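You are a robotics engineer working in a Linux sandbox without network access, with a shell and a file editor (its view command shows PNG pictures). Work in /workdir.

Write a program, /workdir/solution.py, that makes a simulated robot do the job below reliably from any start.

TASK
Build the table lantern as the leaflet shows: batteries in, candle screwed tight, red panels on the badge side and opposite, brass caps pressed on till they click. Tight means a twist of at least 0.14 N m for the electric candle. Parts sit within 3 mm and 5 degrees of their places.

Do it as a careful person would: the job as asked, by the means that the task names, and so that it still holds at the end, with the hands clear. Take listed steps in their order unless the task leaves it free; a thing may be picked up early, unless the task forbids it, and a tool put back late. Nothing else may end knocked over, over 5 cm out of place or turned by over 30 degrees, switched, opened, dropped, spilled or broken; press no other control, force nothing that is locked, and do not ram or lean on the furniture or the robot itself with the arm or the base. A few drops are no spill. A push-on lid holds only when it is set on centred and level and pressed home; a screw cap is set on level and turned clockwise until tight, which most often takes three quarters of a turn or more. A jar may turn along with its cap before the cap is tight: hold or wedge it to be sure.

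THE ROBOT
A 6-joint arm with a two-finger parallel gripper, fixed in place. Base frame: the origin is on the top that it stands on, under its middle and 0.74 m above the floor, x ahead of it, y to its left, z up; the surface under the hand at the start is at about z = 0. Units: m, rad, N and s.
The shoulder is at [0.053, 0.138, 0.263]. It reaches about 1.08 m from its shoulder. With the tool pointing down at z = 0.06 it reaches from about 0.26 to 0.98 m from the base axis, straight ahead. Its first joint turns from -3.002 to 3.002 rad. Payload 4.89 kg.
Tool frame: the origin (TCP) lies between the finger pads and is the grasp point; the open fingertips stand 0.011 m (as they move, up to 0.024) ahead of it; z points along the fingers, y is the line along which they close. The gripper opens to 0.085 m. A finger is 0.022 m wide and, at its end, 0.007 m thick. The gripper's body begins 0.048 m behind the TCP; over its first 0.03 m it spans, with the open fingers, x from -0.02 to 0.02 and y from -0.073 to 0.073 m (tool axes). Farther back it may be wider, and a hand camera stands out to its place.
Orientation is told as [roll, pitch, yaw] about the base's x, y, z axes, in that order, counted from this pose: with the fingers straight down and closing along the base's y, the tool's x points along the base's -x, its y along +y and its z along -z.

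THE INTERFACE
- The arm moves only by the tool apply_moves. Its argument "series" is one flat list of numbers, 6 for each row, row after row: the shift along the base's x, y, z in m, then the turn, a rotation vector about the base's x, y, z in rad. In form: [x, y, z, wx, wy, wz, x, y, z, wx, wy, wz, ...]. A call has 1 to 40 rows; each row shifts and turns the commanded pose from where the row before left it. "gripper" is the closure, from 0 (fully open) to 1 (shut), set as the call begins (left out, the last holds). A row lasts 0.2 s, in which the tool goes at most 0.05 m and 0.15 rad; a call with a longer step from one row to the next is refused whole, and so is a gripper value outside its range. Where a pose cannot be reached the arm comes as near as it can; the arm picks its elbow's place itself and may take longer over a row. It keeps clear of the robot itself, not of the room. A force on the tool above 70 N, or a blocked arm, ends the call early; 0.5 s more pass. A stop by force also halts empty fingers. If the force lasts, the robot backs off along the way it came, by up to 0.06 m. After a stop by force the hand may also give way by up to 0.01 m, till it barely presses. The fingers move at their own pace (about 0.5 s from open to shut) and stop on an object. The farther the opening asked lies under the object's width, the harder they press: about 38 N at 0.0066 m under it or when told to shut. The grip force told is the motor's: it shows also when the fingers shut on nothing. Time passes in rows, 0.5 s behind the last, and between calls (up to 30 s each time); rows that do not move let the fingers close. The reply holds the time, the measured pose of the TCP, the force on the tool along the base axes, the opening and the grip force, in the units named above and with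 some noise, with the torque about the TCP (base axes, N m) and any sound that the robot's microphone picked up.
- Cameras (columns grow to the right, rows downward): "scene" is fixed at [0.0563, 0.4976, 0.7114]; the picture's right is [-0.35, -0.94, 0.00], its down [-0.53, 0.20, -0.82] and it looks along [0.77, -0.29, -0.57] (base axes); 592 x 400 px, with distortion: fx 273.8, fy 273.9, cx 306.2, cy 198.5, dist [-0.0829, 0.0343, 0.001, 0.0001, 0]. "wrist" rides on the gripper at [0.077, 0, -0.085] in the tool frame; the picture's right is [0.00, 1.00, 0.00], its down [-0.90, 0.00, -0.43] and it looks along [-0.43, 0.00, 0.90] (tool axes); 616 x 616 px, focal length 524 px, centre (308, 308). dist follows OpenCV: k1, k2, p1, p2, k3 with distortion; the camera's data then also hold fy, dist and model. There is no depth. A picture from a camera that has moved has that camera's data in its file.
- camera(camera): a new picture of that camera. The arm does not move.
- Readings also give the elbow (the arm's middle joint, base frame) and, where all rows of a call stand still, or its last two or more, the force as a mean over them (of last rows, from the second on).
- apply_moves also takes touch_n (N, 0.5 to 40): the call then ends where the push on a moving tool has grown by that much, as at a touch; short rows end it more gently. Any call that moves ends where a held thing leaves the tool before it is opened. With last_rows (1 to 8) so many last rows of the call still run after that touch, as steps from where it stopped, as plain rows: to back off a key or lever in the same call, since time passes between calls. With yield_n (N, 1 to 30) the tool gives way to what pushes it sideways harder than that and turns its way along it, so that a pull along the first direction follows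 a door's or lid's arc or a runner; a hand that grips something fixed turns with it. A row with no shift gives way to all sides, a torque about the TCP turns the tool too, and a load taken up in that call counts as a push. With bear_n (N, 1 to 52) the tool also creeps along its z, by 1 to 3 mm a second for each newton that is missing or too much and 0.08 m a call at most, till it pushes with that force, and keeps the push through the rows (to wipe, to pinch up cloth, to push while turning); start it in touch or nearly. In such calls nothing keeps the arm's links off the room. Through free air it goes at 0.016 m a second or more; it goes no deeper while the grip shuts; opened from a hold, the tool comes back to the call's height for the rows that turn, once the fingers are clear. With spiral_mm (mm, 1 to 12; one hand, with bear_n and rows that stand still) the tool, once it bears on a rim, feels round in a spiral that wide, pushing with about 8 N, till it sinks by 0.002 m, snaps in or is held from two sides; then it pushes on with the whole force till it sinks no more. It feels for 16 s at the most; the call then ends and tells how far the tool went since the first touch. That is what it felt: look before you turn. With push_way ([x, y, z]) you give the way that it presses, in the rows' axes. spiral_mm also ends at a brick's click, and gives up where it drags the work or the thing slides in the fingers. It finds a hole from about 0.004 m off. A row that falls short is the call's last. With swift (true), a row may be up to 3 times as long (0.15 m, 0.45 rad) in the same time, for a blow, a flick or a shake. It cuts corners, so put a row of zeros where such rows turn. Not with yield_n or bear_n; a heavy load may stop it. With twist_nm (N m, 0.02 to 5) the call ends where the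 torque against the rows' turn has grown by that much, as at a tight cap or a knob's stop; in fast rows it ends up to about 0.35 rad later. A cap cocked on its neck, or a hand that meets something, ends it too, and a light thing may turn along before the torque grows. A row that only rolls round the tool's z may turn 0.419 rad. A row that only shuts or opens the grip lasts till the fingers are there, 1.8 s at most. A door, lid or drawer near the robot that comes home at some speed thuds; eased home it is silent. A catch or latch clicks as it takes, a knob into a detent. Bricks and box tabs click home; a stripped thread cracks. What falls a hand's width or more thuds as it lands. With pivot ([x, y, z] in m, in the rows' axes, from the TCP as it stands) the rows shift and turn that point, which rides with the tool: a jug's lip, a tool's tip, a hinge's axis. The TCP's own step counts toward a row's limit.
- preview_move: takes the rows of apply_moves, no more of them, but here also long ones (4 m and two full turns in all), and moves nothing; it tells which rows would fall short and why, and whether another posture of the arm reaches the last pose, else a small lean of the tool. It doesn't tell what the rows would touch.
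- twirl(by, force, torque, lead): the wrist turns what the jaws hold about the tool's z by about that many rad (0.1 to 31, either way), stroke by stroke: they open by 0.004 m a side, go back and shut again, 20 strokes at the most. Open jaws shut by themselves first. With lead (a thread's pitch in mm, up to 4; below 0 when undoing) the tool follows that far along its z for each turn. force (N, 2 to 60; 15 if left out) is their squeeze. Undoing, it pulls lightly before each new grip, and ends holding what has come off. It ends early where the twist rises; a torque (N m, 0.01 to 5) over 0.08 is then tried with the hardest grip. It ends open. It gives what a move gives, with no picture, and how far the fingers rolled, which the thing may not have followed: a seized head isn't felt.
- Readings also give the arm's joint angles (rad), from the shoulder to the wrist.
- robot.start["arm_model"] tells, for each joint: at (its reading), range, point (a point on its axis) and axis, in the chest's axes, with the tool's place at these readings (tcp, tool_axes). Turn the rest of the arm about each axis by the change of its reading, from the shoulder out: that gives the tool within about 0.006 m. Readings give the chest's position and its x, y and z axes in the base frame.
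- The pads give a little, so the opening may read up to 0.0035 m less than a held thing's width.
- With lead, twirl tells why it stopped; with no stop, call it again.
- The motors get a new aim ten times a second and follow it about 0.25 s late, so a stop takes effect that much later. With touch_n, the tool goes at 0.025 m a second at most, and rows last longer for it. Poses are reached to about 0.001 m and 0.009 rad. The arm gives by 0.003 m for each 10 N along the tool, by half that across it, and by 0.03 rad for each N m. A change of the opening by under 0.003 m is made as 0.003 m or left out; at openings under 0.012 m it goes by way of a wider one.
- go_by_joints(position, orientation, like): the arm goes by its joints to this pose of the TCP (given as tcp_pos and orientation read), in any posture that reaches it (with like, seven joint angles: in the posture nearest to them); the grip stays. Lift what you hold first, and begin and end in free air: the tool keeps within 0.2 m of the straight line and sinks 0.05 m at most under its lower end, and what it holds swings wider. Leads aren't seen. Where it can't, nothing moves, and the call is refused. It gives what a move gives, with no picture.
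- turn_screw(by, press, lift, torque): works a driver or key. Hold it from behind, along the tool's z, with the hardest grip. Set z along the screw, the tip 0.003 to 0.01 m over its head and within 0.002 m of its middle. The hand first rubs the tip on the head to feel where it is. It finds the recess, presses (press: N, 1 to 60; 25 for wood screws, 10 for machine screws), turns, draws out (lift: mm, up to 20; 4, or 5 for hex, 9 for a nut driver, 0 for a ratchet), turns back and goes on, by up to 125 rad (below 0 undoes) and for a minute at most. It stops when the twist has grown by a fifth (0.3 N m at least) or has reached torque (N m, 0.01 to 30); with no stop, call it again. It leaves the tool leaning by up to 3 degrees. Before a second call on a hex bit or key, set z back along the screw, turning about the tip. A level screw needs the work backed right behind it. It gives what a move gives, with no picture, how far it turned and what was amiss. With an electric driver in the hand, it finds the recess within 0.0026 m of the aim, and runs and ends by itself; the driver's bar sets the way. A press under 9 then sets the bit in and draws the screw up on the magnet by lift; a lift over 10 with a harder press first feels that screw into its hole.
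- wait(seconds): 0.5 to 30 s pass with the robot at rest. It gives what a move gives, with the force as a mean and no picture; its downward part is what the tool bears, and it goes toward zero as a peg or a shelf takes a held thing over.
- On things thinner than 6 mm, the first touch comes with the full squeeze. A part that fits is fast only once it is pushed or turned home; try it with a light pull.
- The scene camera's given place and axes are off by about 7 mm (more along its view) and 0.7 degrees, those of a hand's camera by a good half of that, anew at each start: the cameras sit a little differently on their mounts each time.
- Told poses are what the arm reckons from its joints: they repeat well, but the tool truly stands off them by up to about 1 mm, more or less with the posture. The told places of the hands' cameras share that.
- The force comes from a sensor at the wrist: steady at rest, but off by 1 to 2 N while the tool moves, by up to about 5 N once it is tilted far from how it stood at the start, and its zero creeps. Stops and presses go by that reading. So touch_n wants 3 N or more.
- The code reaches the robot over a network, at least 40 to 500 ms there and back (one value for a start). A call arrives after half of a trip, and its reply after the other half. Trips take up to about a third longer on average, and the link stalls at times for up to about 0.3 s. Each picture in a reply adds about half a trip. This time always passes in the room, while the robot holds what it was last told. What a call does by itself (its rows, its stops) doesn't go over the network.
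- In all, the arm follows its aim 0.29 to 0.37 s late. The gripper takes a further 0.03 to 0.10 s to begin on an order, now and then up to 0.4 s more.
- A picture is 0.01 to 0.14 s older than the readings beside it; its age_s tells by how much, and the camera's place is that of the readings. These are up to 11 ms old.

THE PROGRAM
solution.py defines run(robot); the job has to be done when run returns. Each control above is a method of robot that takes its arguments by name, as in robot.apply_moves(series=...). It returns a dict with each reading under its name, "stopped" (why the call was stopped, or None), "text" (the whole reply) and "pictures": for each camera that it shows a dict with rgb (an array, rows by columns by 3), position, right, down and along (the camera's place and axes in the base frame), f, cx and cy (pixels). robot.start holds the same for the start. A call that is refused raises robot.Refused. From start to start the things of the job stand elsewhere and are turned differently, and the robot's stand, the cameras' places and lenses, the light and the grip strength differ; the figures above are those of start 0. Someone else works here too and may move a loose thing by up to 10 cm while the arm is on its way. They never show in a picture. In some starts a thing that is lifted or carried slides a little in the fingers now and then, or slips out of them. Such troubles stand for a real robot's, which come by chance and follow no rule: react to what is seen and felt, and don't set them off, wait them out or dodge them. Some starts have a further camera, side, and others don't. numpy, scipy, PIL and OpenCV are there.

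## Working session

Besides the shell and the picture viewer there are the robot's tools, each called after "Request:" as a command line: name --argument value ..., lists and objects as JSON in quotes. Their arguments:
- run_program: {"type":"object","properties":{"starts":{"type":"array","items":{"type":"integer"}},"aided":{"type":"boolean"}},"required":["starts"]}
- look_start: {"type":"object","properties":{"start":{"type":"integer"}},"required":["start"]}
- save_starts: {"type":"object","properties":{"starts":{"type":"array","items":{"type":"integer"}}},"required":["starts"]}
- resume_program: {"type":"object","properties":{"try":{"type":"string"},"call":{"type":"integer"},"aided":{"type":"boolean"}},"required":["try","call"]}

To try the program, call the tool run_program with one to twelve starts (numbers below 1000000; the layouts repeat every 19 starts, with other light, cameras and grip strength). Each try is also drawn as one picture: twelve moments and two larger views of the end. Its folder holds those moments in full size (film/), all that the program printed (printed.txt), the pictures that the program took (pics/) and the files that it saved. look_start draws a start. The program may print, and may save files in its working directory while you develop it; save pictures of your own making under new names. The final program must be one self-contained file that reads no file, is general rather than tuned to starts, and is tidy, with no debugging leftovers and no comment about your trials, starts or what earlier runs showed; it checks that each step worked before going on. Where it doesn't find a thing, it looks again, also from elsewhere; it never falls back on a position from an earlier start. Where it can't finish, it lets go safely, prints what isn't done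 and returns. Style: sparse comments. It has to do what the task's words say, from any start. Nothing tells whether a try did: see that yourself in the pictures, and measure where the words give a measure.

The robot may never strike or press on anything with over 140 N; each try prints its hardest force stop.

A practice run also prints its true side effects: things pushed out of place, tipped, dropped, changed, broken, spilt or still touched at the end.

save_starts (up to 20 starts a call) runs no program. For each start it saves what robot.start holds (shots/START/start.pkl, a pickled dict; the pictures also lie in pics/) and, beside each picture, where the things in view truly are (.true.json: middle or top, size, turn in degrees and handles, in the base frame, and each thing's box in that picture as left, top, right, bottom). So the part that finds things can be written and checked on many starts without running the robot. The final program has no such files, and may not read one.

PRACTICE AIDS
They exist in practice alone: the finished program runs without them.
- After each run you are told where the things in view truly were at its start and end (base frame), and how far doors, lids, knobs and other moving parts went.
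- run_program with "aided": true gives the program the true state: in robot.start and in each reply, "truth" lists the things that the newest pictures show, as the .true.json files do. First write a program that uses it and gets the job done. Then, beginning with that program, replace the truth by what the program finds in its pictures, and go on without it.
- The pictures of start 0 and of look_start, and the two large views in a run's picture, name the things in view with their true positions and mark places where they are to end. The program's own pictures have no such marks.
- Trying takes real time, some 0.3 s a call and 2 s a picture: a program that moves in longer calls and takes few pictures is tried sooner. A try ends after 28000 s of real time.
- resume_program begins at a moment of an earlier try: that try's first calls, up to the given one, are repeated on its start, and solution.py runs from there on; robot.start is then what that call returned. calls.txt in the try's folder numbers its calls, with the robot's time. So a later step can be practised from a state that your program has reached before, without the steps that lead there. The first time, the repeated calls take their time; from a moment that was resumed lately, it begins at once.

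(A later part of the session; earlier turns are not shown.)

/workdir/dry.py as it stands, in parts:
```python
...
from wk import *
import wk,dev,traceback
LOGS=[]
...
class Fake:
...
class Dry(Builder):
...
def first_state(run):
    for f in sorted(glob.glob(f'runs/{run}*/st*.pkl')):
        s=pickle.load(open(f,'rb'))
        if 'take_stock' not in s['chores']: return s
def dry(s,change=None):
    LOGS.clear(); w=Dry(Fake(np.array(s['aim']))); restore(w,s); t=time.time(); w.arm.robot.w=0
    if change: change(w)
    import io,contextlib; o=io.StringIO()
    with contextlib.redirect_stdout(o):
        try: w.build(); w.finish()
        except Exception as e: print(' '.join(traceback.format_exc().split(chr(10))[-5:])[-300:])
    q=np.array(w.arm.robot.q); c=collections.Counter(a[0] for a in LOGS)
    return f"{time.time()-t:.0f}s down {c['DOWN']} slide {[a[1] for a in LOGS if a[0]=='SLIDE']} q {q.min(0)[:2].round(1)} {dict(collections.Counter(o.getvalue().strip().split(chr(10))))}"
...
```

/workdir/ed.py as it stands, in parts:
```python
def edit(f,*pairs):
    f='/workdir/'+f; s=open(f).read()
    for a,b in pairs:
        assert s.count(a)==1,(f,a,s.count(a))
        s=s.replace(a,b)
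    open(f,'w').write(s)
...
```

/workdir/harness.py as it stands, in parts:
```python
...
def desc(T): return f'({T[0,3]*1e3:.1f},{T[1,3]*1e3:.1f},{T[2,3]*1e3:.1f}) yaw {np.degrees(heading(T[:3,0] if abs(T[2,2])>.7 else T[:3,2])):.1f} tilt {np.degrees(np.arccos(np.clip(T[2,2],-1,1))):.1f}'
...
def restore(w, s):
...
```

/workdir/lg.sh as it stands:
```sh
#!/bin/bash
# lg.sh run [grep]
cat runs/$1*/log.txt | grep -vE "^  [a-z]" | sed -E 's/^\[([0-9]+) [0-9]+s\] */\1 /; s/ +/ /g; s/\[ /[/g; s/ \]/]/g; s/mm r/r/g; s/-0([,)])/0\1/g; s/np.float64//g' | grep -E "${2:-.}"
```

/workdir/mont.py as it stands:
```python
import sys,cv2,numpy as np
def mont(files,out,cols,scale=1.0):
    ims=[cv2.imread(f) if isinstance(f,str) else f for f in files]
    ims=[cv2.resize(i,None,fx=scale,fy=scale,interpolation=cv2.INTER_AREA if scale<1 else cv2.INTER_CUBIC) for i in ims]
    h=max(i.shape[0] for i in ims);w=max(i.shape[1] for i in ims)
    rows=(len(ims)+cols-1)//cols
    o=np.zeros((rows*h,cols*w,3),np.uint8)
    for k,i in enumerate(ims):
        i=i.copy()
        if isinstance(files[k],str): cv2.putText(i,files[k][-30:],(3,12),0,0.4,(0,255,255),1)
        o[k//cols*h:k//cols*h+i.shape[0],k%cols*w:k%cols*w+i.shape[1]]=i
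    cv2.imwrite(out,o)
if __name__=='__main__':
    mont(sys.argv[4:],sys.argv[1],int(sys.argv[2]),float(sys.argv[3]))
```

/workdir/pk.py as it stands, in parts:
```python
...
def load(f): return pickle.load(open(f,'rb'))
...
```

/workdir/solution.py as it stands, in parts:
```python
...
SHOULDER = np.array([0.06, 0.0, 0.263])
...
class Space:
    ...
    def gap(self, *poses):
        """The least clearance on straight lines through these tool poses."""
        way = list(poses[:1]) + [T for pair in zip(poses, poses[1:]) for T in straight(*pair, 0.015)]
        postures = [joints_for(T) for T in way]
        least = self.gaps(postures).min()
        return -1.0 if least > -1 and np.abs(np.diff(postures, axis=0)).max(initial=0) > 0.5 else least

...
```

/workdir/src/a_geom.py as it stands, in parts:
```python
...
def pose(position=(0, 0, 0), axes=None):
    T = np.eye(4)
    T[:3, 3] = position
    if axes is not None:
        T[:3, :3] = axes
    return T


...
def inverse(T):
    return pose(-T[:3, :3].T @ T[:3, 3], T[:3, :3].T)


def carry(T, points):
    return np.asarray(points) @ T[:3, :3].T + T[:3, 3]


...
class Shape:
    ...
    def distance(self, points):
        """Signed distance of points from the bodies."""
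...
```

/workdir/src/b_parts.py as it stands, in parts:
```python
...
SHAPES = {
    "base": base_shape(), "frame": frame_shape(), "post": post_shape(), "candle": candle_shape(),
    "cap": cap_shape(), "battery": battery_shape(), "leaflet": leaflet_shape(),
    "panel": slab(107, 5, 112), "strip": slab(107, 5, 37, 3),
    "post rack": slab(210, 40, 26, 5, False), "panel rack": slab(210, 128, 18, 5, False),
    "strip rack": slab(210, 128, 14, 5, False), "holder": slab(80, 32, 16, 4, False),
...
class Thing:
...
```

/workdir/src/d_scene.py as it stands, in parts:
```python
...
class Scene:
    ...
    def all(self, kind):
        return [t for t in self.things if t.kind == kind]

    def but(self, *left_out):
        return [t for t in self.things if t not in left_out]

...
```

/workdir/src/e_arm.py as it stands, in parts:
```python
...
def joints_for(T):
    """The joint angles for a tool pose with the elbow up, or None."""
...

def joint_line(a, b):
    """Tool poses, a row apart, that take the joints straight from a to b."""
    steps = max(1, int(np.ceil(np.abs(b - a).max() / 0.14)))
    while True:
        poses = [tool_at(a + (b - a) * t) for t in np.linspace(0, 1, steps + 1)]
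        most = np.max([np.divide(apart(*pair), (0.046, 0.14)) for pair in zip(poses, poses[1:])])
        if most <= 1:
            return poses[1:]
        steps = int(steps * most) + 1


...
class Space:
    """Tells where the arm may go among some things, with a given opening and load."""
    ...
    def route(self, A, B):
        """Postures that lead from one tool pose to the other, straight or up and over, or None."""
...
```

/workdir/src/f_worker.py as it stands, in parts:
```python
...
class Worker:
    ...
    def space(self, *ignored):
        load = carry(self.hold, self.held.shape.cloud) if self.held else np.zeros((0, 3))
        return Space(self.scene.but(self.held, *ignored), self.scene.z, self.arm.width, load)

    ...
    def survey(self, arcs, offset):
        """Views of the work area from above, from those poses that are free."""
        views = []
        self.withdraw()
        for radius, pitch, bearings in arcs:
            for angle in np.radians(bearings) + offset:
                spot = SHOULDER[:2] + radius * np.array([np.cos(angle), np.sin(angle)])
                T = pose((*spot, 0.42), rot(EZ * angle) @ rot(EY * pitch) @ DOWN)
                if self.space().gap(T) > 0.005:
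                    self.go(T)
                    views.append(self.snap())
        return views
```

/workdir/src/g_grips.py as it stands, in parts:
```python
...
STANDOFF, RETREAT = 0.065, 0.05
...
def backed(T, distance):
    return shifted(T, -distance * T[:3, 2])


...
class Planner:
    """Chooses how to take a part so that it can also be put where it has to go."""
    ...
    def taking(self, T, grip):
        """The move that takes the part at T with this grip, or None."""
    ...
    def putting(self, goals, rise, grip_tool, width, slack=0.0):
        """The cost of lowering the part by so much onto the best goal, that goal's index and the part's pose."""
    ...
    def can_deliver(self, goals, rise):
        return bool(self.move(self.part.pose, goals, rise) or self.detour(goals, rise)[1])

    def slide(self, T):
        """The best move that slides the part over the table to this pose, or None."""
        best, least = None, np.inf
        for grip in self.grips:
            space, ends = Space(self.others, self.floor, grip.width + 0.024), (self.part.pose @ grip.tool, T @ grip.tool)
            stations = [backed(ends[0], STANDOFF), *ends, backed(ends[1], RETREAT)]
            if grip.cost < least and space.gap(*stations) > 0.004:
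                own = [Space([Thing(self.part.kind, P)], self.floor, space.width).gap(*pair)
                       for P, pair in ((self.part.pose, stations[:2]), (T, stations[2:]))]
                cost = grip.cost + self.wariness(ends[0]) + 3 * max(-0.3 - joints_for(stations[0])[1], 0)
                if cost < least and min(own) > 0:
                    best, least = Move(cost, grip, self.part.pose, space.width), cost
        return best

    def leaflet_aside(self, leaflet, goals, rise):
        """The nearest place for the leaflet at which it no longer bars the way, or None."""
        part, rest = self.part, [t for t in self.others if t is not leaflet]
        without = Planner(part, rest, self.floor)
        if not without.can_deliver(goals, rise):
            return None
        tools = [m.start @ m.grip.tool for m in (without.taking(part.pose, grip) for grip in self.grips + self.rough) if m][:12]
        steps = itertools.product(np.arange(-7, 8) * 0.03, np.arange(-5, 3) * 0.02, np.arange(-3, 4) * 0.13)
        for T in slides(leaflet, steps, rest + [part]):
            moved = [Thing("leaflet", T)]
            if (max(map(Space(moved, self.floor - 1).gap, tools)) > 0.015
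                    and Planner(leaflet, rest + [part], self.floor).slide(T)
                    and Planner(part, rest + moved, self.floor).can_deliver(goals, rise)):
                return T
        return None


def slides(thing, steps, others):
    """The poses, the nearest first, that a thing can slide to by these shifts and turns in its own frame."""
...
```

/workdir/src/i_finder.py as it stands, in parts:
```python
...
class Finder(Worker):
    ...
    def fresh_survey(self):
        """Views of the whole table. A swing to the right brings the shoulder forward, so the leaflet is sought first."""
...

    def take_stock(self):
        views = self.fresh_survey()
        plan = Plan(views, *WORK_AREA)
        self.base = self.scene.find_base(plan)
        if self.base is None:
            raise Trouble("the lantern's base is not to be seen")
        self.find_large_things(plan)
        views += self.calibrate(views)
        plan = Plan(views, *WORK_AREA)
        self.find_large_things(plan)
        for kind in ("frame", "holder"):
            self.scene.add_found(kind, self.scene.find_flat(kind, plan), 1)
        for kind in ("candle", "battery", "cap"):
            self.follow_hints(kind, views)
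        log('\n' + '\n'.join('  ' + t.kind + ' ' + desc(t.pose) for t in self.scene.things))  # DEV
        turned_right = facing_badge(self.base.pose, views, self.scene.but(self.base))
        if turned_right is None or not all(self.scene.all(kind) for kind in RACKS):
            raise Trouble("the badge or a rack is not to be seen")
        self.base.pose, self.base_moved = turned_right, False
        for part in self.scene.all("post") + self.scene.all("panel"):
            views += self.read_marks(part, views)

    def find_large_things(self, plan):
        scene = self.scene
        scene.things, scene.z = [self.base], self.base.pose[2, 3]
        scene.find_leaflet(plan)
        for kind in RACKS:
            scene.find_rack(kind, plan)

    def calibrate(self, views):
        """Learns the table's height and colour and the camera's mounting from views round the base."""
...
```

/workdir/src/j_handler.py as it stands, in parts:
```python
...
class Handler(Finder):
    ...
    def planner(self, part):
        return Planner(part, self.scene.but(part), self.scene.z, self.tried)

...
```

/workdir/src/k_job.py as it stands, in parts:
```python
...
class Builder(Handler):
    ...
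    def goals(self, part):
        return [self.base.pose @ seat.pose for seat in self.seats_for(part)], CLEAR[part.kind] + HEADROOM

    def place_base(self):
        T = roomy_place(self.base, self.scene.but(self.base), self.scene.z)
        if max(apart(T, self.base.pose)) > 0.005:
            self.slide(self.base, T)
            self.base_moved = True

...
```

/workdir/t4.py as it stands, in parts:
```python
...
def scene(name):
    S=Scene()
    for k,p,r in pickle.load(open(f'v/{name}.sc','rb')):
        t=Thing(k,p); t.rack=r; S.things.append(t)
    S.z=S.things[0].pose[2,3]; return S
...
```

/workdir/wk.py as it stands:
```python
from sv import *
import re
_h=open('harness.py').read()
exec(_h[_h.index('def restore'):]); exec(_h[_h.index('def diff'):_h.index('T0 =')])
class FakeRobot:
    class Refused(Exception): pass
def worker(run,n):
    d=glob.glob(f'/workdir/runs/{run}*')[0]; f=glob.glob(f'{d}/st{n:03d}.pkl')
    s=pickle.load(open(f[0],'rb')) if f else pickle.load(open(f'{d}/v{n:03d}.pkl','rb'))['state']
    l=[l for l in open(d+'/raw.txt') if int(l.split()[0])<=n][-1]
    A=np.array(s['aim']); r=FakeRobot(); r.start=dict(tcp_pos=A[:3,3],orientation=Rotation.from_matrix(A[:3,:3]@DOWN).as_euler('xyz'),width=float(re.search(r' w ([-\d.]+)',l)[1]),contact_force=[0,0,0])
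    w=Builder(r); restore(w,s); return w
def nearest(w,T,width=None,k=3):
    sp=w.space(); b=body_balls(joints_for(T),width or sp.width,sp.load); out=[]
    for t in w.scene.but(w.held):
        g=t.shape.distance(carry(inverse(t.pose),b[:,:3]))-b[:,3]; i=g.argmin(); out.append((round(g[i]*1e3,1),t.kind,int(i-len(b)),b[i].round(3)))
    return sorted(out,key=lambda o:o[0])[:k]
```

```bash
cd /workdir && for r in 025_start38 025_start39 025_start40 025_start42 025_start46 026_start47 026_start48 026_start50 026_start57; do grep "leant" runs/$r/raw.txt | sed -E "s/^([0-9]+) .* t [0-9.]+ (\[[^]]*\] \[[^]]*\]).*(leant on[^.]*).*/$r \1 \2 \3/" | cut -c1-220; done; python3 - <<'E'
import json,glob
for f in glob.glob('/workdir/shots/0/pics/*scene*.true.json'):
    d=json.load(open(f)); d=d['things'] if isinstance(d,dict) else d
    print([t for t in d if 'leaf' in t['name'] or 'instr' in t['name']], [t['name'] for t in d])
E
```

```text
025_start38 2 [ 317.1 -305.8  420.2] [0.0, 0.441, -0.871] leant on something, up to 7 N
025_start39 335 [ 613.9 -390.9  231.6] [0.649, 1.553, -1.438] leant on something, up to 12 N
025_start39 336 [ 614.1 -391.   231.3] [0.379, 1.555, -1.707] leant on something, up to 13 N
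025_start39 337 [ 589.3 -433.5  234. ] [0.437, 1.553, -1.65] leant on something, up to 13 N
025_start39 338 [ 589.5 -433.6  233.8] [0.487, 1.552, -1.6] leant on something, up to 9 N
025_start39 339 [ 622.6 -375.6  287.8] [0.002, 0.0, -2.157] leant on something, up to 7 N
025_start40 336 [ 785.7 -664.5   70.4] [0.016, 0.602, -3.131] leant on something, up to 9 N
025_start40 337 [ 786.  -663.6   70. ] [0.016, 0.602, -3.133] leant on something, up to 9 N
025_start40 338 [ 785.9 -663.2   98.7] [0.016, 0.602, -3.131] leant on something, up to 6 N
025_start42 239 [ 624.4 -492.6  140.4] [0.056, 0.401, -3.119] leant on something, up to 10 N
025_start42 240 [ 624.  -492.1  140.2] [0.054, 0.4, -3.119] leant on something, up to 10 N
025_start42 241 [ 623.9 -490.8  168.5] [0.052, 0.4, -3.121] leant on something, up to 8 N
025_start46 317 [ 785.2 -663.9   70.7] [0.018, 0.599, -3.135] leant on something, up to 28 N
025_start46 318 [ 749.  -661.6  121. ] [0.016, 0.597, -3.135] leant on something, up to 28 N
025_start46 326 [ 785.  -664.6   74. ] [-0.021, 0.601, 3.126] leant on something, up to 41 N hardest press of base, trunk or arm so far: 48 N
025_start46 327 [ 748.7 -662.8  121.8] [-0.026, 0.597, 3.124] leant on something, up to 40 N hardest press of base, trunk or arm so far: 48 N
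025_start46 335 [ 785.9 -662.6   69.3] [0.026, 0.599, -3.131] leant on something, up to 20 N hardest press of base, trunk or arm so far: 48 N
025_start46 336 [ 786.7 -662.    70.6] [0.026, 0.602, -3.122] leant on something, up to 20 N hardest press of base, trunk or arm so far: 48 N
025_start46 337 [ 786.  -661.4   98. ] [0.026, 0.598, -3.122] leant on something, up to 20 N hardest press of base, trunk or arm so far: 48 N
026_start47 29 [ 589.6 -294.   186.3] [0.274, -0.443, -1.131] leant on something, up to 75 N hardest press of base, trunk or arm so far: 73 N stops so far: 1 stopped in row 20: the arm was blocked (forearm on something o
026_start47 30 [ 589.6 -293.6  420. ] [0.002, -0.001, -1.068] leant on something, up to 4 N hardest press of base, trunk or arm so far: 73 N stops so far: 1
026_start48 29 [ 542.2 -277.6  195.3] [0.543, -0.29, -1.709] leant on something, up to 57 N hardest press of base, trunk or arm so far: 57 N
026_start48 31 [ 540.6 -277.   192.9] [0.538, -0.291, -1.709] leant on something, up to 61 N hardest press of base, trunk or arm so far: 57 N
026_start48 32 [ 575.2 -325.6  124.9] [-0.01, 0.005, -0.005] leant on something, up to 52 N hardest press of base, trunk or arm so far: 57 N
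026_start50 166 [ 823.9 -414.3   86.7] [-0.89, 1.201, 0.356] leant on something, up to 182 N hardest press of base, trunk or arm so far: 137 N stops so far: 3, the hardest at 492 N stopped in row 1: the force on the tool
026_start50 167 [ 823.6 -522.2  206.9] [-1.403, 0.66, -0.335] leant on something, up to 471 N hardest press of base, trunk or arm so far: 451 N stops so far: 4, the hardest at 492 N stopped in row 1: the arm was blocked 
026_start50 168 [ 823.5 -523.5  242.7] [-1.36, 0.655, -0.293] leant on something, up to 336 N hardest press of base, trunk or arm so far: 451 N stops so far: 4, the hardest at 492 N
026_start57 2 [ 442.4 -116.7  419.6] [-0.001, 0.442, -0.298] leant on something, up to 9 N
[] ['lantern base', 'lantern battery', 'lantern battery', 'grooved post', 'grooved post', 'grooved post', 'grooved post', 'red paper panel', 'lattice strip', 'blue paper panel', 'lattice strip', 'red paper panel', 'lattice strip', 'blue paper panel', 'lattice strip', 'lantern top frame']
```

```bash
cd /workdir && sed -n 1,135p src/d_scene.py; cat > t23.py <<'E'
from wk import *
seen={}
for d in sorted(glob.glob('runs/02[2-6]*')):
    n=int(d.split('start')[1]); fs=sorted(glob.glob(d+'/st*.pkl')) or sorted(glob.glob(d+'/v*.pkl'))[-1:]
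    if not fs: continue
    s=pickle.load(open(fs[0],'rb')); s=s.get('state',s)
    L=[np.array(t['pose']) for t in s['things'] if t['kind']=='leaflet']; B=[np.array(t['pose']) for t in s['things'] if t['kind']=='base']
    if not L: continue
    sw=np.linspace(-2.4,2,441); c=SHOULDER+.14*np.c_[-np.sin(sw),np.cos(sw),0*sw]
    g=SHAPES['leaflet'].distance(carry(inverse(L[0]),c))-.08
    seen[n%19]=f"{n%19} {d[5:]} base {desc(B[0])[:22]} leaf {desc(L[0])[:32]} gap {g.min()*1e3:.0f} at {sw[g.argmin()]:.2f} {sw[g<.005][[0,-1]].round(2) if g.min()<.005 else ''}"
for k in sorted(seen): print(seen[k])
E
python3 t23.py
```

```text
# ---------------------------------------------------------------- finding things

# kind of rack: what it holds and how high that stands off the table
RACKS = {"post rack": ("post", 0.005), "panel rack": ("panel", 0.004), "strip rack": ("strip", 0.004)}
RACK_SLOTS = (np.arange(4) - 1.5) * 0.055
RACK_LEAN = {"panel": 0.14, "strip": 0.24}


def brassy(t):
    return t[..., 1] - t[..., 2] > 0.75


def green(t):
    return (t[..., 1] - t[..., 0] > 0.16) & (t[..., 1] - t[..., 2] > 0.03)


def creamy(t):
    return (t[..., 1] > 0.35) & (t[..., 0] - t[..., 2] > 0.08) & (t[..., 0] - t[..., 2] < 0.6)


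def lying(axis, angle, height):
    return pose((0, 0, height * MM), rot(axis * angle))


# the ways in which a thing can rest on the table
RESTS = {
    "base": [pose()], "frame": [pose()], "holder": [pose()],
    "battery": [pose(), lying(EY, PI / 2, 7.1)],
    "candle": [pose(), lying(EY, PI / 2, 24)],
    "cap": [pose(), lying(EY, PI / 2, 9)],
    "post": [lying(EY, PI / 2, 9)],
    "strip": [lying(EX, PI / 2, 2.6)],
    "panel": [lying(EX, PI / 2, 2.6)],
}
# the colour that gives a round thing away, and how far up its axis it lies
CUES = {"battery": [(green, 0.017)], "cap": [(brassy, 0.009)], "candle": [(brassy, 0.08), (creamy, 0.035)]}


class Scene:
    def __init__(self, things=(), z=0.0):
        self.things, self.z = list(things), z

    def all(self, kind):
        return [t for t in self.things if t.kind == kind]

    def but(self, *left_out):
        return [t for t in self.things if t not in left_out]

    def find_base(self, plan):
        shape, fits = SHAPES["base"], []
        for z in np.arange(-0.04, 0.061, 0.02):
            for T in plan.matches(shape, level(0, 0, z), PI / 2, 2):
                fits += [fit(shape, T @ turned(EZ, a), plan.views, (0.01, 0.01, 0.01, 0, 0, 0.1), reach=0.008)
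                         for a in (0, PI / 2)]
        best = max(fits, key=lambda f: f.score * (f.count > 150))
        return Thing("base", best.pose) if best.score > 0.5 else None

    def find_rack(self, kind, plan):
        """Adds the rack and the four parts in it."""
        shape, (part, foot) = SHAPES[kind], RACKS[kind]
        pattern = slab(*(shape.bounds[1] - shape.bounds[0]) / MM, 5, False)
        top = (foot + SHAPES[part].bounds[1][2]) / MM
        for x in RACK_SLOTS / MM:
            if part == "post":
                pattern.patch((x, 0, top - 23), 9 * EX, 9 * EY)
            for off in {"post": (), "panel": (-5, 5), "strip": (-2, 2)}[part]:
                pattern.line((x + off, -53, top), (x + off, 53, top), EZ)
        best, choice = 0.0, None
        for T in plan.matches(pattern, level(0, 0, self.z), PI, 6):
            views = showing(plan.views, T[:3, 3], shape.radius)
            found = fit(shape, T, views, ON_TABLE, self.things + rack_load(kind, T), reach=0.008)
            rack, load = Thing(kind, found.pose), rack_load(kind, found.pose)
            fits = [fit_racked(t, views, self.things + [rack] + [o for o in load if o is not t]) for t in load]
            score = min(found.score, np.mean([f.score for f in fits]))
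            if score > best and self.room_for(rack):
                best, choice = score, (rack, load, fits)
        if best > 0.33:
            rack, load, fits = choice
            for thing, found in zip(load, fits):
                thing.pose = found.pose
            self.things += [rack] + load

    def empty_slots(self, kind):
        """Parts of this kind as they would stand in the free slots of their rack."""
        return [part for rack in self.all(kind + " rack") for part in rack_load(rack.kind, rack.pose)
                if all(apart(part.pose, t.pose)[0] > 0.01 for t in self.all(kind))]

    def room_for(self, thing):
        points = np.r_[carry(thing.pose, thing.shape.cloud), [thing.centre]]
        return all(o.shape.distance(carry(inverse(o.pose), points)).min() + o.shape.berth > -0.004
                   and np.linalg.norm(o.centre - thing.centre) > 0.01 for o in self.but(thing))

    def find_flat(self, kind, plan):
        """Places where the pictures show a flat-sided thing of this kind, the best first."""
        shape, fits = SHAPES[kind], []
        for rest in RESTS[kind]:
            for T in plan.matches(shape, level(0, 0, self.z) @ rest, 2 * PI if kind == "post" else PI, 5):
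                views = showing(plan.views, T[:3, 3], shape.radius)
                if kind == "frame":
                    T = max((T, T @ turned(EZ, PI / 2)), key=lambda P: fit(FRAME_HANDLE, P, views, ON_TABLE).score)
                fits.append(fit(shape, T, views, ON_TABLE, self.things, reach=0.005))
        return sorted((f for f in fits if f.count > 40), key=lambda f: -f.support)

    def find_leaflet(self, plan):
        """Adds the leaflet if it shows."""
        shape, fits = SHAPES["leaflet"], []
        for T in plan.matches(shape, level(0, 0, self.z), 2 * PI, 16):
            found = fit(shape, T, plan.views, (0.02, 0.02, 0.005, 0, 0, 0.2), self.things, reach=0.02)
            if found.count > 120 and found.score > 0.25 and is_paper(found.pose, plan.views):
                fits.append(found)
        log('leaflet', [(desc(f.pose), round(f.score, 2), f.count) for f in sorted(fits, key=lambda f: -f.score)[:3]])  # DEV
        if fits:
            T = max(fits, key=lambda f: f.score ** 2 * f.count).pose
            self.things.append(Thing("leaflet", level(*T[:2, 3], self.z, heading(T[:3, 0]))))

    def surfaces(self, view, pixel, height):
        """Where a pixel's ray is at this height over the table, and over any low top that it meets."""
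        yield view.hit(pixel, self.z + height)
        for thing in self.things:
            if thing.kind in (*RACKS, "base", "holder"):
                spot = view.hit(pixel, self.z + thing.shape.boxes[0][1][2] + height)
                if thing.shape.distance(carry(inverse(thing.pose), [spot - (height + 0.001) * EZ]))[0] < 0:
                    yield spot

    def colour_spots(self, kind, views):
        """Each patch of a round thing's colour: its place, and a pose of the thing with the patch at the origin."""
        for (cue, along), rest in itertools.product(CUES[kind], RESTS[kind]):
            anchor, spots = carry(rest, along * EZ), []
            least, most = (0.035, 0.075) if cue is creamy else (0.004, 0.03)
            for view in views:
                _, _, stats, middles = cv2.connectedComponentsWithStats(cue(view.tints).astype(np.uint8))
                for area, pixel in zip(stats[1:, cv2.CC_STAT_AREA], middles[1:]):
                    for spot in self.surfaces(view, pixel, anchor[2]) if area > 12 else ():Traceback (most recent call last):
  File "/workdir/t23.py", line 11, in <module>
    seen[n%19]=f"{n%19} {d[5:]} base {desc(B[0])[:22]} leaf {desc(L[0])[:32]} gap {g.min()*1e3:.0f} at {sw[g.argmin()]:.2f} {sw[g<.005][[0,-1]].round(2) if g.min()<.005 else ''}"
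                                           ~^^^
IndexError: list index out of range
```

```bash
cd /workdir && sed -i 's/if not L: continue/if not L or not B: continue/' t23.py && python3 t23.py; sed -n 135,250p src/d_scene.py
```

```text
0 026_start57 base (537.6,70.8,0.5) yaw 4 leaf (841.3,37.2,-10.7) yaw -134.8 ti gap 487 at -1.76 
1 025_start39 base (680.6,-319.9,20.0) ya leaf (497.9,-420.0,20.0) yaw 92.2 til gap 128 at -2.23 
2 025_start40 base (694.9,-347.3,20.7) ya leaf (493.1,-372.5,20.7) yaw 85.7 til gap 109 at -2.05 
3 023_start22 base (659.7,-328.7,20.0) ya leaf (433.5,-430.3,20.0) yaw 118.8 ti gap 133 at -2.40 
4 025_start42 base (825.9,-350.9,20.0) ya leaf (476.2,-200.5,20.0) yaw 103.4 ti gap -3 at -1.72 [-1.92 -1.52]
5 025_start43 base (613.6,-309.2,20.1) ya leaf (476.2,-375.5,20.1) yaw 93.6 til gap 82 at -2.19 
6 025_start44 base (737.1,-371.6,20.3) ya leaf (477.7,-342.5,20.3) yaw 99.7 til gap 59 at -2.18 
7 025_start45 base (764.0,-286.0,18.4) ya leaf (464.1,-365.2,18.9) yaw 92.3 til gap 68 at -2.16 
8 025_start46 base (682.8,-299.5,19.8) ya leaf (513.3,-421.1,19.8) yaw 84.2 til gap 154 at -2.12 
9 026_start47 base (668.5,-363.9,19.4) ya leaf (868.4,-27.9,19.4) yaw 90.3 tilt gap 431 at -1.57 
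10 026_start48 base (615.3,-355.7,20.0) ya leaf (428.7,-347.7,20.0) yaw 78.3 til gap 60 at -1.98 
11 026_start49 base (667.8,-305.8,20.6) ya leaf (475.4,-390.3,26.1) yaw 80.0 til gap 116 at -2.05 
12 026_start50 base (720.0,-384.2,19.7) ya leaf (445.9,-383.4,19.7) yaw 86.4 til gap 73 at -2.16 
13 026_start51 base (606.4,-342.5,20.3) ya leaf (476.5,-439.7,20.3) yaw 88.8 til gap 128 at -2.27 
14 026_start52 base (740.3,-263.0,20.1) ya leaf (484.6,-328.2,20.1) yaw 96.7 til gap 60 at -2.08 
15 026_start53 base (669.9,-323.3,19.2) ya leaf (475.1,-340.9,19.2) yaw 80.5 til gap 94 at -1.92 
16 026_start54 base (716.6,-311.3,20.4) ya leaf (476.1,-389.5,15.5) yaw 101.4 ti gap 87 at -2.33 
18 026_start56 base (676.9,-338.1,19.2) ya leaf (476.4,-260.0,19.2) yaw 86.2 til gap 57 at -1.72 
                    for spot in self.surfaces(view, pixel, anchor[2]) if area > 12 else ():
                        size = np.sqrt(area) * np.linalg.norm(spot - view.pose[:3, 3]) / view.focal
                        if (least < size < most and spot[0] > 0.1 and np.hypot(*spot[:2]) < 1.1
                                and all(np.linalg.norm(spot - s) > 0.005 for s in spots)
                                and view.sees(spot[None], self.things)[0]):
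                            spots.append(spot)
                            yield spot, pose(-anchor) @ rest

    def find_round(self, kind, views):
        """Places where the pictures show a round thing of this kind, the best first."""
        shape, fits = SHAPES[kind], []
        for spot, rest in self.colour_spots(kind, views):
            best = showing(views, spot, 0)[:4]
            yaws = [0] if rest[2, 2] > 0.9 else np.arange(0, 2 * PI, min(PI / 8, 0.012 / shape.radius))
            for T in likeliest(shape, [level(*spot, yaw) @ rest for yaw in yaws], best, self.things, 0.006, 0.0015)[:3]:
                fits.append(fit(shape, T, best, ON_TABLE, self.things, reach=0.1 * shape.radius))
        return sorted((f for f in fits if f.count > 25), key=lambda f: -f.score)

    def add_found(self, kind, fits, wanted):
        added = []
        for found in fits:
            thing = Thing(kind, found.pose)
            if found.score > 0.5 and len(self.all(kind)) < wanted and self.room_for(thing):
                self.things.append(thing)
                added.append(thing)
        return added


def rack_load(kind, T):
    part, foot = RACKS[kind]
    return [Thing(part, T @ level(x, 0, foot, PI / 2)) for x in RACK_SLOTS]


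def fit_racked(thing, views, others):
    """How a part stands in the slot in whose middle it was put."""
    if thing.kind == "post":
        turns, spread = [turned(EZ, k * PI / 2) for k in range(4)], (0.001, 0.001, 0.0005, 0.008, 0.008, 0.02)
    else:
        turns = [turned(EX, a) for a in np.linspace(-1, 1, 25) * RACK_LEAN[thing.kind]]
        spread = (0.002, 0.001, 0.0005, 0.02, 0.002, 0.01)
    T = likeliest(thing.shape, [thing.pose @ turn for turn in turns], views, others, 0.001, 0.001)[0]
    return fit(thing.shape, T, views, spread, others, T, 0.003 if thing.kind == "post" else 0.002)


def showing(views, point, radius):
    """The views that have this ball in their field, the nearest first."""
    def depth(view):
        return np.linalg.norm(point - view.pose[:3, 3])

    def inside(view):
        if not radius:
            return view.sees(point[None])[0]
        return np.all(np.abs(view.project(point) - view.middle) < view.size / 2 + radius * view.focal / depth(view))
    return sorted(filter(inside, views), key=depth)


def table_colour(views):
    """The middling colour of the cooler parts of the pictures, most of which are table."""
    logs = np.concatenate([view.logs[:view.size[1] // 2:8, ::8].reshape(-1, 3) for view in views])
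    warmth = logs[:, 0] - logs[:, 2]
    return np.median(logs[warmth < np.percentile(warmth, 5) + 0.2], axis=0)


def is_paper(T, views):
    across, up = np.meshgrid(np.linspace(-0.2, 0.2, 12), np.linspace(0.03, 0.97, 8))
    t = tint_at(carry(T, np.c_[across.ravel(), 0.149 * up.ravel(), 0.005 + 0.259 * up.ravel()]), views, ())
    return len(t) > 30 and np.mean((t[:, 1] > -0.65) & (np.abs(t[:, 0] - t[:, 2] - 0.47) < 0.28)) > 0.5


def is_red(T, views, things):
    """Whether a panel's print is red rather than blue, or None if too little of it shows."""
    x, z = (grid.ravel() for grid in np.meshgrid(np.linspace(-0.04, 0.04, 9), np.linspace(0.02, 0.095, 9)))
    tints = [np.zeros((0, 3))]
    for view in views:
        facing = unit(carry(inverse(T), view.pose[:3, 3]))[1]
        if abs(facing) > 0.2:
            tints.append(tint_at(carry(T, np.c_[x, 0 * x + 0.004 * np.sign(facing), z]), [view], things))
    t = np.concatenate(tints)
    share = np.mean(t[:, 0] - t[:, 1] > 0.7) - np.mean(t[:, 0] - t[:, 2] < -0.1) if len(t) > 25 else 0.0
    return bool(share > 0) if abs(share) > 0.08 else None


def facing_badge(T, views, things):
    """The base's pose, turned by quarters so that its red badge lies toward -y, or None if no badge shows."""
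    badge = np.c_[np.linspace(-0.012, 0.012, 9), np.full(9, -0.0772), np.full(9, 0.029)]

    def glow(P):
        t = tint_at(carry(P, badge), views, [*things, Thing("base", P)])
        return np.percentile(2 * t[:, 0] - 1.5 * t[:, 1], 75) if len(t) else -np.inf
    best = max((T @ turned(EZ, k * PI / 2) for k in range(4)), key=glow)
    return best if glow(best) > 0.6 else None


def grooved(T, face, views, things):
    """1 where the views show a dark groove along this face of a post, -1 where they show none, else 0."""
    line = np.linspace(0.04, 0.165, 16)[:, None] * EZ + 0.009 * face
    lanes, darkness = [carry(T, line + off * np.cross(EZ, face)) for off in (-0.006, 0, 0.006)], []
    for view in views:
        seen = view.sees(lanes[0], things) & view.sees(lanes[2], things)
        if seen.sum() > 3 and unit(carry(inverse(T), view.pose[:3, 3]) - 0.12 * EZ) @ face > 0.2:
            left, middle, right = (sample(view.logs, view.project(lane[seen]))[:, 0] for lane in lanes)
            darkness.append(np.median(np.minimum(left, right) - middle))
    return np.sign(max(darkness, default=0.25) - 0.25)


def facing_grooves(T, views, things, both):
    """A post's pose, turned by quarters to suit its grooves, or None if in doubt or if not both show as asked."""
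    seen = np.array([grooved(T, face, views, things) for face in (EX, EY, -EX, -EY)])
    turns = [k for k in range(4) if np.all(seen * np.roll((1, 1, -1, -1), k) >= 0)]
    return T @ turned(EZ, turns[0] * PI / 2) if len(turns) == 1 and np.sum(seen > 0) > both else None
```

```bash
cd /workdir && cat > t24.py <<'E'
from dry import *
s=first_state('025_start38'); w=Dry(Fake(np.array(s['aim']))); restore(w,s)
L=w.scene.all('leaflet')[0]; pl=w.planner(L)
for g in pl.grips:
    T=L.pose@g.tool; sp=Space(pl.others,pl.floor,g.width+.024); q=joints_for(T)
    print(round(g.cost,2), None if q is None else q.round(2), round(sp.gap(T),3), round(sp.gap(backed(T,STANDOFF)),3), round(Space([L],pl.floor,sp.width).gap(backed(T,STANDOFF),T),4))
E
python3 t24.py
```

```text
0.0 [ 0.78 -0.11  2.31  2.39  2.06 -0.39] 0.04 0.04 -0.0059
0.0 [ 0.78 -0.11  2.31  2.39  2.06  2.75] 0.04 0.04 -0.0059
0.2 [ 0.81 -0.02  2.16  2.1   2.13 -0.24] 0.04 0.04 -0.0064
0.2 [ 0.72 -0.18  2.44  2.68  1.95 -0.54] 0.04 0.04 -0.0064
0.2 [ 0.72 -0.18  2.44  2.68  1.95  2.61] 0.04 0.04 -0.0064
0.2 [ 0.81 -0.02  2.16  2.1   2.13  2.9 ] 0.04 -1.0 -1.0
0.4 [ 0.83  0.08  2.02  1.81  2.16 -0.1 ] 0.04 0.04 -0.0066
0.4 [ 0.63 -0.22  2.58  2.97  1.79 -0.67] 0.04 0.04 -0.0066
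0.4 [ 0.63 -0.22  2.58  2.97  1.79  2.47] 0.04 0.04 -0.0066
0.4 None -1.0 -1.0 -1.0
0.6 [ 0.71 -0.28  2.44  2.39  2.05 -0.46] 0.04 0.04 -0.0059
0.6 [ 0.82  0.04  2.16  2.36  2.07 -0.34] 0.04 0.04 -0.0059
0.6 [ 0.71 -0.28  2.44  2.39  2.05  2.68] 0.04 0.04 -0.0059
0.6 [0.82 0.04 2.16 2.36 2.07 2.8 ] 0.04 0.04 -0.0059
0.8 [ 0.76 -0.18  2.31  2.12  2.13 -0.3 ] 0.04 0.04 -0.0064
0.8 [ 0.85  0.12  2.01  2.06  2.12 -0.2 ] 0.04 0.04 -0.0064
0.8 [ 0.63 -0.38  2.58  2.64  1.92 -0.63] 0.04 0.04 -0.0064
0.8 [ 0.78 -0.02  2.3   2.67  1.98 -0.47] 0.04 0.04 -0.0064
0.8 [ 0.63 -0.38  2.58  2.64  1.92  2.52] 0.04 0.04 -0.0064
0.8 [ 0.78 -0.02  2.3   2.67  1.98  2.67] 0.04 0.04 -0.0064
0.8 [ 0.76 -0.18  2.31  2.12  2.13  2.84] 0.04 0.04 -0.0064
0.8 [0.85 0.12 2.01 2.06 2.12 2.94] 0.04 -1.0 -1.0
1.0 [ 0.78 -0.06  2.17  1.85  2.17 -0.15] 0.04 0.04 -0.0066
1.0 [ 0.86  0.22  1.85  1.76  2.15 -0.06] 0.04 0.04 -0.0066
1.0 [ 0.49 -0.47  2.71  2.87  1.71 -0.79] 0.04 0.04 -0.0066
1.0 [ 0.71 -0.05  2.43  2.98  1.84 -0.6 ] 0.04 0.04 -0.0066
1.0 [ 0.49 -0.47  2.71  2.87  1.71  2.36] 0.04 0.04 -0.0066
1.0 [ 0.71 -0.05  2.43  2.98  1.84  2.54] 0.04 0.04 -0.0066
1.0 None -1.0 -1.0 -1.0
1.0 None -1.0 -1.0 -1.0
```

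```bash
cd /workdir && python3 - <<'E'
from ed import *
edit('src/g_grips.py',("min(own) > 0:","min(own) > -0.008:"),
("""        if not without.can_deliver(goals, rise):
            return None
""","""        mover = Planner(leaflet, rest + [part], self.floor)
        mover.grips = [grip for grip in mover.grips if mover.slide(leaflet.pose, [grip])]
        if not without.can_deliver(goals, rise):
            return None
"""),
("and Planner(leaflet, rest + [part], self.floor).slide(T)","and mover.slide(T)"),
("    def slide(self, T):","    def slide(self, T, only=None):"),
("""        best, least = None, np.inf
        for grip in self.grips:
            space, ends""","""        best, least = None, np.inf
        for grip in only or self.grips:
            space, ends"""))
edit('src/e_arm.py',('''def joint_line(a, b):''','''def shoulder_gap(thing):
    """How near the shoulder comes to a thing as the arm swings over the table."""
    swings = np.linspace(-1.5, 1.0, 60)
    path = SHOULDER + 0.14 * np.c_[-np.sin(swings), np.cos(swings), 0 * swings]
    return thing.shape.distance(carry(inverse(thing.pose), path)).min() - 0.08


def joint_line(a, b):'''))
edit('src/f_worker.py',("""                if self.space().gap(T) > 0.005:
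""","""                if self.space().gap(T) > 0.005 and self.space().route(self.arm.aim, T):
"""))
edit('src/i_finder.py',('''    def take_stock(self):
        views = self.fresh_survey()
''','''    def look_round(self):
        views = self.fresh_survey()
'''),('''        self.find_large_things(plan)
        views += self.calibrate(views)
''','''        self.find_large_things(plan)
        return views

    def find_parts(self, views):
        views += self.calibrate(views)
'''))
edit('src/k_job.py',('''    def place_base(self):''','''    def take_stock(self):
        views = self.look_round()
        for leaflet in self.scene.all("leaflet"):
            if shoulder_gap(leaflet) < 0.007:
                self.nudge(leaflet)
                views = self.look_round()
        self.find_parts(views)

    def nudge(self, leaflet):
        """Draws the leaflet just out of the circle that the arm's shoulder sweeps."""
        steps = itertools.product(np.arange(-4, 5) * 0.008, np.arange(-2, 3) * 0.006, np.arange(-2, 3) * 0.04)
        for T in slides(leaflet, steps, self.scene.but(leaflet)):
            if shoulder_gap(Thing("leaflet", T)) > 0.016:
                return self.slide(leaflet, T)

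    def place_base(self):'''))
edit('dry.py',("    if change: change(w)\n","    if change: change(w)\n    for L in w.scene.all('leaflet'):\n        if shoulder_gap(L)<.007: w.nudge(L)\n"))
E
V=1 timeout 200 python3 dry.py 025_start38 2>&1 | grep -vE "^[0-9]+ (TAKE|PUT|PRESS)"
```

```text
1 SLIDE leaflet (473.6,236.1,0.0) yaw 64.1 tilt 0.0 (489.4,255.0,0.0) yaw 61.8 tilt 0.0
6 DOWN (704.8,161.0,9.0) yaw 60.0 tilt 90.0
/workdir/src/e_arm.py:249: UserWarning: Gimbal lock detected. Setting third angle to zero since it is not possible to uniquely determine all angles.
  self.reading = self.robot.apply_moves(series=[float(v) for row in rows for v in row], **options)
025_start38 25s down 1 slide ['leaflet'] q [-1.2 -0.6] {'the lantern is built': 1}
```

```bash
cd /workdir && sed -i 's/^import wk,dev,traceback/import wk,dev,traceback,warnings; warnings.simplefilter("ignore")/' dry.py; export OMP_NUM_THREADS=1 OPENBLAS_NUM_THREADS=1; ls runs | grep -E "^02[3-4]"; echo 025_start39 025_start40 025_start42 025_start43 025_start44 025_start45 025_start46 026_start47 026_start48 026_start50 026_start51 026_start52 026_start53 026_start56 023_start22 | xargs -n1 -P2 timeout 200 python3 dry.py 2>&1 | cut -c1-300
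```

```text
023_start22
024_start20
024_start21
024_start23
025_start40 19s down 1 slide ['leaflet', 'leaflet'] q [-1.7 -0.3] {'the lantern is built': 1}
025_start39 27s down 4 slide ['leaflet', 'leaflet'] q [-1.6 -0.1] {'the lantern is built': 1}
025_start42 22s down 2 slide ['leaflet', 'leaflet', 'leaflet'] q [-1.6 -0.5] {'File "/workdir/src/c_vision.py", line 112, in visible_edges     eye = carry(inverse(T), view.pose[:3, 3])                             ^^^^^^^^^ AttributeError: \'V\' object has no attribute \'pose\'': 1}
025_start43 23s down 2 slide ['leaflet', 'leaflet'] q [-1.7 -0.3] {'the lantern is built': 1}
025_start45 27s down 2 slide ['leaflet'] q [-1.7 -0.3] {'setback: no free way for the arm': 19, '  File "/workdir/src/e_arm.py", line 41, in skeleton     ahead, left = np.array([np.cos(q[0]), np.sin(q[0]), 0]), np.array([-np.sin(q[0]), np.cos(q[0]), 0])                                    ~^^^ TypeEr
025_start46 28s down 3 slide ['leaflet', 'leaflet'] q [-1.6 -0.5] {'the lantern is built': 1}
Traceback (most recent call last):
  File "/workdir/dry.py", line 60, in <module>
    print(r,dry(first_state(r)),flush=True)
            ~~~^^^^^^^^^^^^^^^^
  File "/workdir/dry.py", line 50, in dry
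    if shoulder_gap(L)<.007: w.nudge(L)
                             ~~~~~~~^^^
  File "/workdir/src/k_job.py", line 32, in nudge
    return self.slide(leaflet, T)
           ~~~~~~~~~~^^^^^^^^^^^^
  File "/workdir/src/j_handler.py", line 270, in slide
    self.go(backed(thing.pose @ move.grip.tool, STANDOFF))
    ~~~~~~~^^^^^^^^^^^^^^^^^^^^^^^^^^^^^^^^^^^^^^^^^^^^^^^
  File "/workdir/src/f_worker.py", line 31, in go
    raise Blocked("no free way for the arm")
dev.Blocked: no free way for the arm
026_start48 22s down 3 slide [] q [-1.2 -0.2] {'the lantern is built': 1}
026_start50 19s down 3 slide ['base'] q [-1.1 -0.1] {'the lantern is built': 1}
026_start51 20s down 2 slide [] q [-1.2 -0.1] {'the lantern is built': 1}
026_start52 27s down 2 slide ['leaflet', 'leaflet'] q [-1.6 -0.3] {'the lantern is built': 1}
025_start44 183s down 1 slide ['leaflet', 'leaflet'] q [-1.6 -0.2] {'setback: no strip can be reached': 20, 'not done: 1 x strip not fitted, 1 x frame not fitted, 4 x cap not fitted': 1}
026_start53 26s down 2 slide ['leaflet', 'leaflet'] q [-1.7 -0.5] {'the lantern is built': 1}
Traceback (most recent call last):
  File "/workdir/dry.py", line 60, in <module>
    print(r,dry(first_state(r)),flush=True)
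            ~~~^^^^^^^^^^^^^^^^
  File "/workdir/dry.py", line 56, in dry
    return f"{time.time()-t:.0f}s down {c['DOWN']} slide {[a[1] for a in LOGS if a[0]=='SLIDE']} q {q.min(0)[:2].round(1)} {dict(collections.Counter(o.getvalue().strip().split(chr(10))))}"
                                                                                                    ~~~~~^^^
ValueError: zero-size array to reduction operation minimum which has no identity
026_start56 57s down 4 slide ['leaflet', 'leaflet', 'leaflet'] q [-1.7 -0.7] {'the lantern is built': 1}
```

```bash
cd /workdir && export OMP_NUM_THREADS=1 OPENBLAS_NUM_THREADS=1; (V=1 timeout 100 python3 dry.py 025_start42 2>&1 | grep -vE "^[0-9]+ (PUT|PRESS)" | uniq -f1 | cut -c1-150| tail -12 > o1.txt &  V=1 timeout 100 python3 dry.py 025_start45 2>&1 | grep -vE "^[0-9]+ (PUT|PRESS)" | uniq -f1 | cut -c1-150| tail -8 >o2.txt; wait); cat o1.txt o2.txt;  V=1 timeout 60 python3 dry.py 025_start44 2>&1 | grep -vE "^[0-9]+ (PRESS)" | uniq -f1 | cut -c1-150| tail -22
```

```text
12 TAKE panel (630.4,-664.1,24.0) yaw 179.9 tilt 2.0 0.8273790679623871 [-1.1259  0.9785  0.9948  2.1243  1.1969  2.053 ]
13 TAKE panel (630.3,-608.4,24.1) yaw -179.9 tilt 2.2 0.23905713272771004 [-1.0414  0.9187  1.0471  2.0344  1.3785  2.1097]
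14 TAKE panel (630.9,-553.7,23.9) yaw -179.8 tilt 2.2 0.03884185020366838 [-0.95    0.8885  1.0642  1.9215  1.5475  2.1873]
15 TAKE panel (630.0,-497.5,24.3) yaw 180.0 tilt 2.7 0.8403045588267847 [-0.7866  0.9483  0.9423  1.6307  1.882   2.4064]
16 TAKE strip (795.0,-497.0,24.3) yaw -179.9 tilt 0.5 0.9505255490929655 [-0.8507  1.0171  1.1518  2.4347  1.268   2.3319]
20 SLIDE leaflet (483.9,-206.9,20.0) yaw 101.1 tilt 0.0 (450.4,-244.0,20.0) yaw 123.4 tilt 0.0
20 TAKE strip (795.4,-661.5,24.1) yaw 180.0 tilt 1.7 1.451298119953429 [-1.0458  1.3433  0.7114  2.5539  0.8501  2.3011]
21 TAKE strip (795.3,-608.2,24.2) yaw -180.0 tilt 1.3 0.6804095924004908 [-0.8848  1.282   0.5239  1.9507  1.4303  2.2646]
22 TAKE strip (795.1,-552.0,24.3) yaw -179.9 tilt 0.7 0.21231372329392337 [-0.8349  1.2108  0.6657  2.0025  1.4146  2.3159]
22 SLIDE leaflet (450.4,-244.0,20.0) yaw 123.4 tilt 0.0 (483.9,-206.9,20.0) yaw 101.1 tilt 0.0
22 TAKE frame (781.3,32.6,20.0) yaw 77.0 tilt 0.0 0.0 [-0.1415  0.7927  1.4499  2.2426  1.5708 -1.4848]
025_start42 23s down 2 slide ['leaflet', 'leaflet', 'leaflet'] q [-1.6 -0.5] {'File "/workdir/src/c_vision.py", line 112, in visible_edges     eye = c
11 TAKE strip (794.7,-553.1,24.1) yaw 179.9 tilt 1.1 0.21881369500635636 [-0.8292  1.196   0.7032  2.0494  1.4366  2.3231]
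11 TAKE strip (794.7,-497.5,24.0) yaw -180.0 tilt 0.2 0.002873625978301902 [-0.7462  1.211   0.6195  1.8325  1.5728  2.3954]
21 SLIDE leaflet (462.7,-368.2,19.9) yaw 92.0 tilt 0.0 (429.1,-549.5,19.9) yaw 114.4 tilt 0.0
21 TAKE strip (793.6,-663.4,23.9) yaw -180.0 tilt 13.8 1.9747755234795663 [-1.0484  1.4696  0.2541  1.862   0.9432  2.2126]
22 SETBACK no free way for the arm
25 DOWN (794.6,-662.4,23.9) yaw -180.0 tilt 0.0
26 SETBACK no free way for the arm
025_start45 26s down 2 slide ['leaflet'] q [-1.7 -0.3] {'setback: no free way for the arm': 19, '  File "/workdir/src/e_arm.py", line 41, in skeleton 
13 PUT 3 [-0.7226  0.9439  0.8345  1.7783  1.5708  1.227 ]
14 TAKE post (590.3,-141.8,25.0) yaw 179.7 tilt 0.1 0.00123392174928422 [-0.507   0.305   1.9444  2.2486  1.5719  1.0691]
14 PUT 4 [-0.5865  0.9037  0.9102  1.814   1.5708  1.3631]
14 TAKE post (590.4,-87.0,24.8) yaw 90.2 tilt 0.1 0.00039429018175624584 [-0.4133  0.2813  1.9787  2.2602  1.5725  1.1534]
14 PUT 5 [-0.6207  0.6203  1.4197  2.04    1.5708 -1.8127]
14 TAKE post (590.4,-31.7,25.0) yaw -0.1 tilt 0.0 9.308615315161933e-05 [-0.3143  0.2688  1.9949  2.263   1.5711 -0.3126]
15 PUT 6 [-0.7772  0.6538  1.3621  2.0159  1.5708 -0.3984]
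15 TAKE panel (631.8,-713.6,24.3) yaw -180.0 tilt 2.0 0.2345111852294909 [-1.0989  1.1904  0.5077  1.7595  1.3769  2.0519]
15 PUT 7 [-0.595   0.9266  0.9398  1.9098  1.7661 -1.7913]
16 TAKE panel (632.0,-658.4,24.4) yaw -179.8 tilt 2.0 0.03553413319774111 [-1.0177  1.1286  0.5947  1.6932  1.5519  2.1203]
16 PUT 10 [-0.7479  0.8028  1.1461  1.949   1.5708 -0.3691]
16 TAKE panel (631.9,-603.2,24.3) yaw -179.7 tilt 2.2 0.037775659675003355 [-0.9832  0.9872  0.8729  1.8288  1.5496  2.1534]
16 PUT 9 [-0.7004  0.6518  1.4173  2.0691  1.5708  1.2492]
16 TAKE panel (632.2,-548.2,24.2) yaw -179.9 tilt 3.2 0.056036063789443875 [-0.9185  0.8332  1.1904  2.0684  1.6045  2.22  ]
17 PUT 8 [-0.6023  0.7689  1.2083  1.9771  1.5708 -0.2235]
17 TAKE strip (796.8,-657.2,24.4) yaw 180.0 tilt 0.6 1.3293525025810253 [-0.9633  1.3324  0.4843  2.0618  1.251   2.2161]
17 PUT 11 [-0.5132  0.9043  0.9146  1.8755  1.967  -1.7166]
17 TAKE strip (796.7,-602.3,24.4) yaw -180.0 tilt 0.8 0.29379510741047 [-0.8657  1.3461  0.3896  1.8764  1.4274  2.2846]
18 PUT 14 [-0.7253  0.9073  0.806   1.5249  1.6383 -0.3401]
18 TAKE strip (796.4,-546.6,24.4) yaw 179.9 tilt 0.0 0.20040925198008547 [-0.827   1.1958  0.6992  2.0315  1.4237  2.3261]
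18 PUT 12 [-0.5882  0.8654  0.8817  1.5513  1.6121 -0.2054]
26 SETBACK no strip can be reached
```

```bash
cd /workdir && ./lg.sh 025_start44 "TAKE strip|SLIDE|SETB|END|PUT 1[1-4]" | cut -c1-150; cat > t22.py <<'E'
from dry import *
class Stop(BaseException): pass
W=[]
_la=Planner.leaflet_aside
def la(s,*a):
    if s.part.kind=='strip': raise Stop
    return _la(s,*a)
Planner.leaflet_aside=la
try: dry(first_state('025_start44'),W.append)
except Stop: pass
w=W[0]
for t in w.scene.all('leaflet'): print(t.kind,desc(t.pose),w.leaflet_home is not None and desc(w.leaflet_home))
for p in w.scene.all('strip'):
    if p.seat: continue
    pl=w.planner(p); print(desc(p.pose)); pl.others=[t for t in pl.others if t.kind!='leaflet']
    for g in pl.grips:
        T=p.pose@g.tool; m=pl.taking(p.pose,g); q=joints_for(T); q2=joints_for(backed(T,STANDOFF))
        if q is not None: print(round(g.cost,2),m and round(m.cost,2),round(pl.putting(*w.goals(p),g.tool,g.width)[0],2), q.round(2), nearest(w,T,.02,1)[0][:3])
E
timeout 200 python3 t22.py
```

```text
92 SLIDE leaflet (477.7,-342.5,20.3) yaw 99.7 tilt 0.0 (477.7,-342.5,20.3) yaw 107.2 tilt 0.0
105 SETBACK no free way for the arm
105 SETBACK no free way for the arm
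105 SETBACK no free way for the arm
105 SETBACK no free way for the arm
105 SETBACK no free way for the arm
105 SETBACK no free way for the arm
105 SETBACK no free way for the arm
105 END 235 77.6
leaflet (477.7,-342.5,20.3) yaw 107.2 tilt 0.0 (477.7,-342.5,20.3) yaw 99.7 tilt 0.0
(796.8,-712.5,24.4) yaw -180.0 tilt 1.1
0.85 0.93 0.49 [-1.07  1.49  0.41  2.41  0.86  2.26] (np.float64(-50.0), 'leaflet', -33)
0.85 0.93 0.49 [-1.07  1.49  0.41  2.41  0.86 -0.88] (np.float64(-50.0), 'leaflet', -33)
1.05 1.23 0.2 [-1.04  1.46  0.31  2.12  1.07  2.19] (np.float64(-49.2), 'leaflet', -23)
1.05 1.23 0.2 [-1.04  1.46  0.31  2.12  1.07 -0.95] (np.float64(-49.2), 'leaflet', -23)
1.3 1.32 0.44 [-1.09  1.43  0.53  2.46  0.85  2.24] (np.float64(-35.3), 'leaflet', -20)
1.3 1.32 0.44 [-1.09  1.43  0.53  2.46  0.85 -0.9 ] (np.float64(-35.3), 'leaflet', -20)
```

```bash
cd /workdir && ls runs/025_start44/film | head -20; python3 - <<'E'
from mont import mont
import cv2,glob
f=sorted(glob.glob('/workdir/runs/025_start44/film/*'))
ims=[cv2.imread(x) for x in f[-2:]]
print([i.shape for i in ims])
cv2.imwrite('/workdir/v/a.png',cv2.resize(cv2.imread(f[0]),None,fx=1.3,fy=1.3))
E
```

```text
00_0s.png
01_13s.png
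02_43s.png
03_66s.png
04_103s.png
05_118s.png
06_131s.png
07_146s.png
08_165s.png
09_194s.png
10_221s.png
11_235s.png
[(400, 640, 3), (400, 640, 3)]
```

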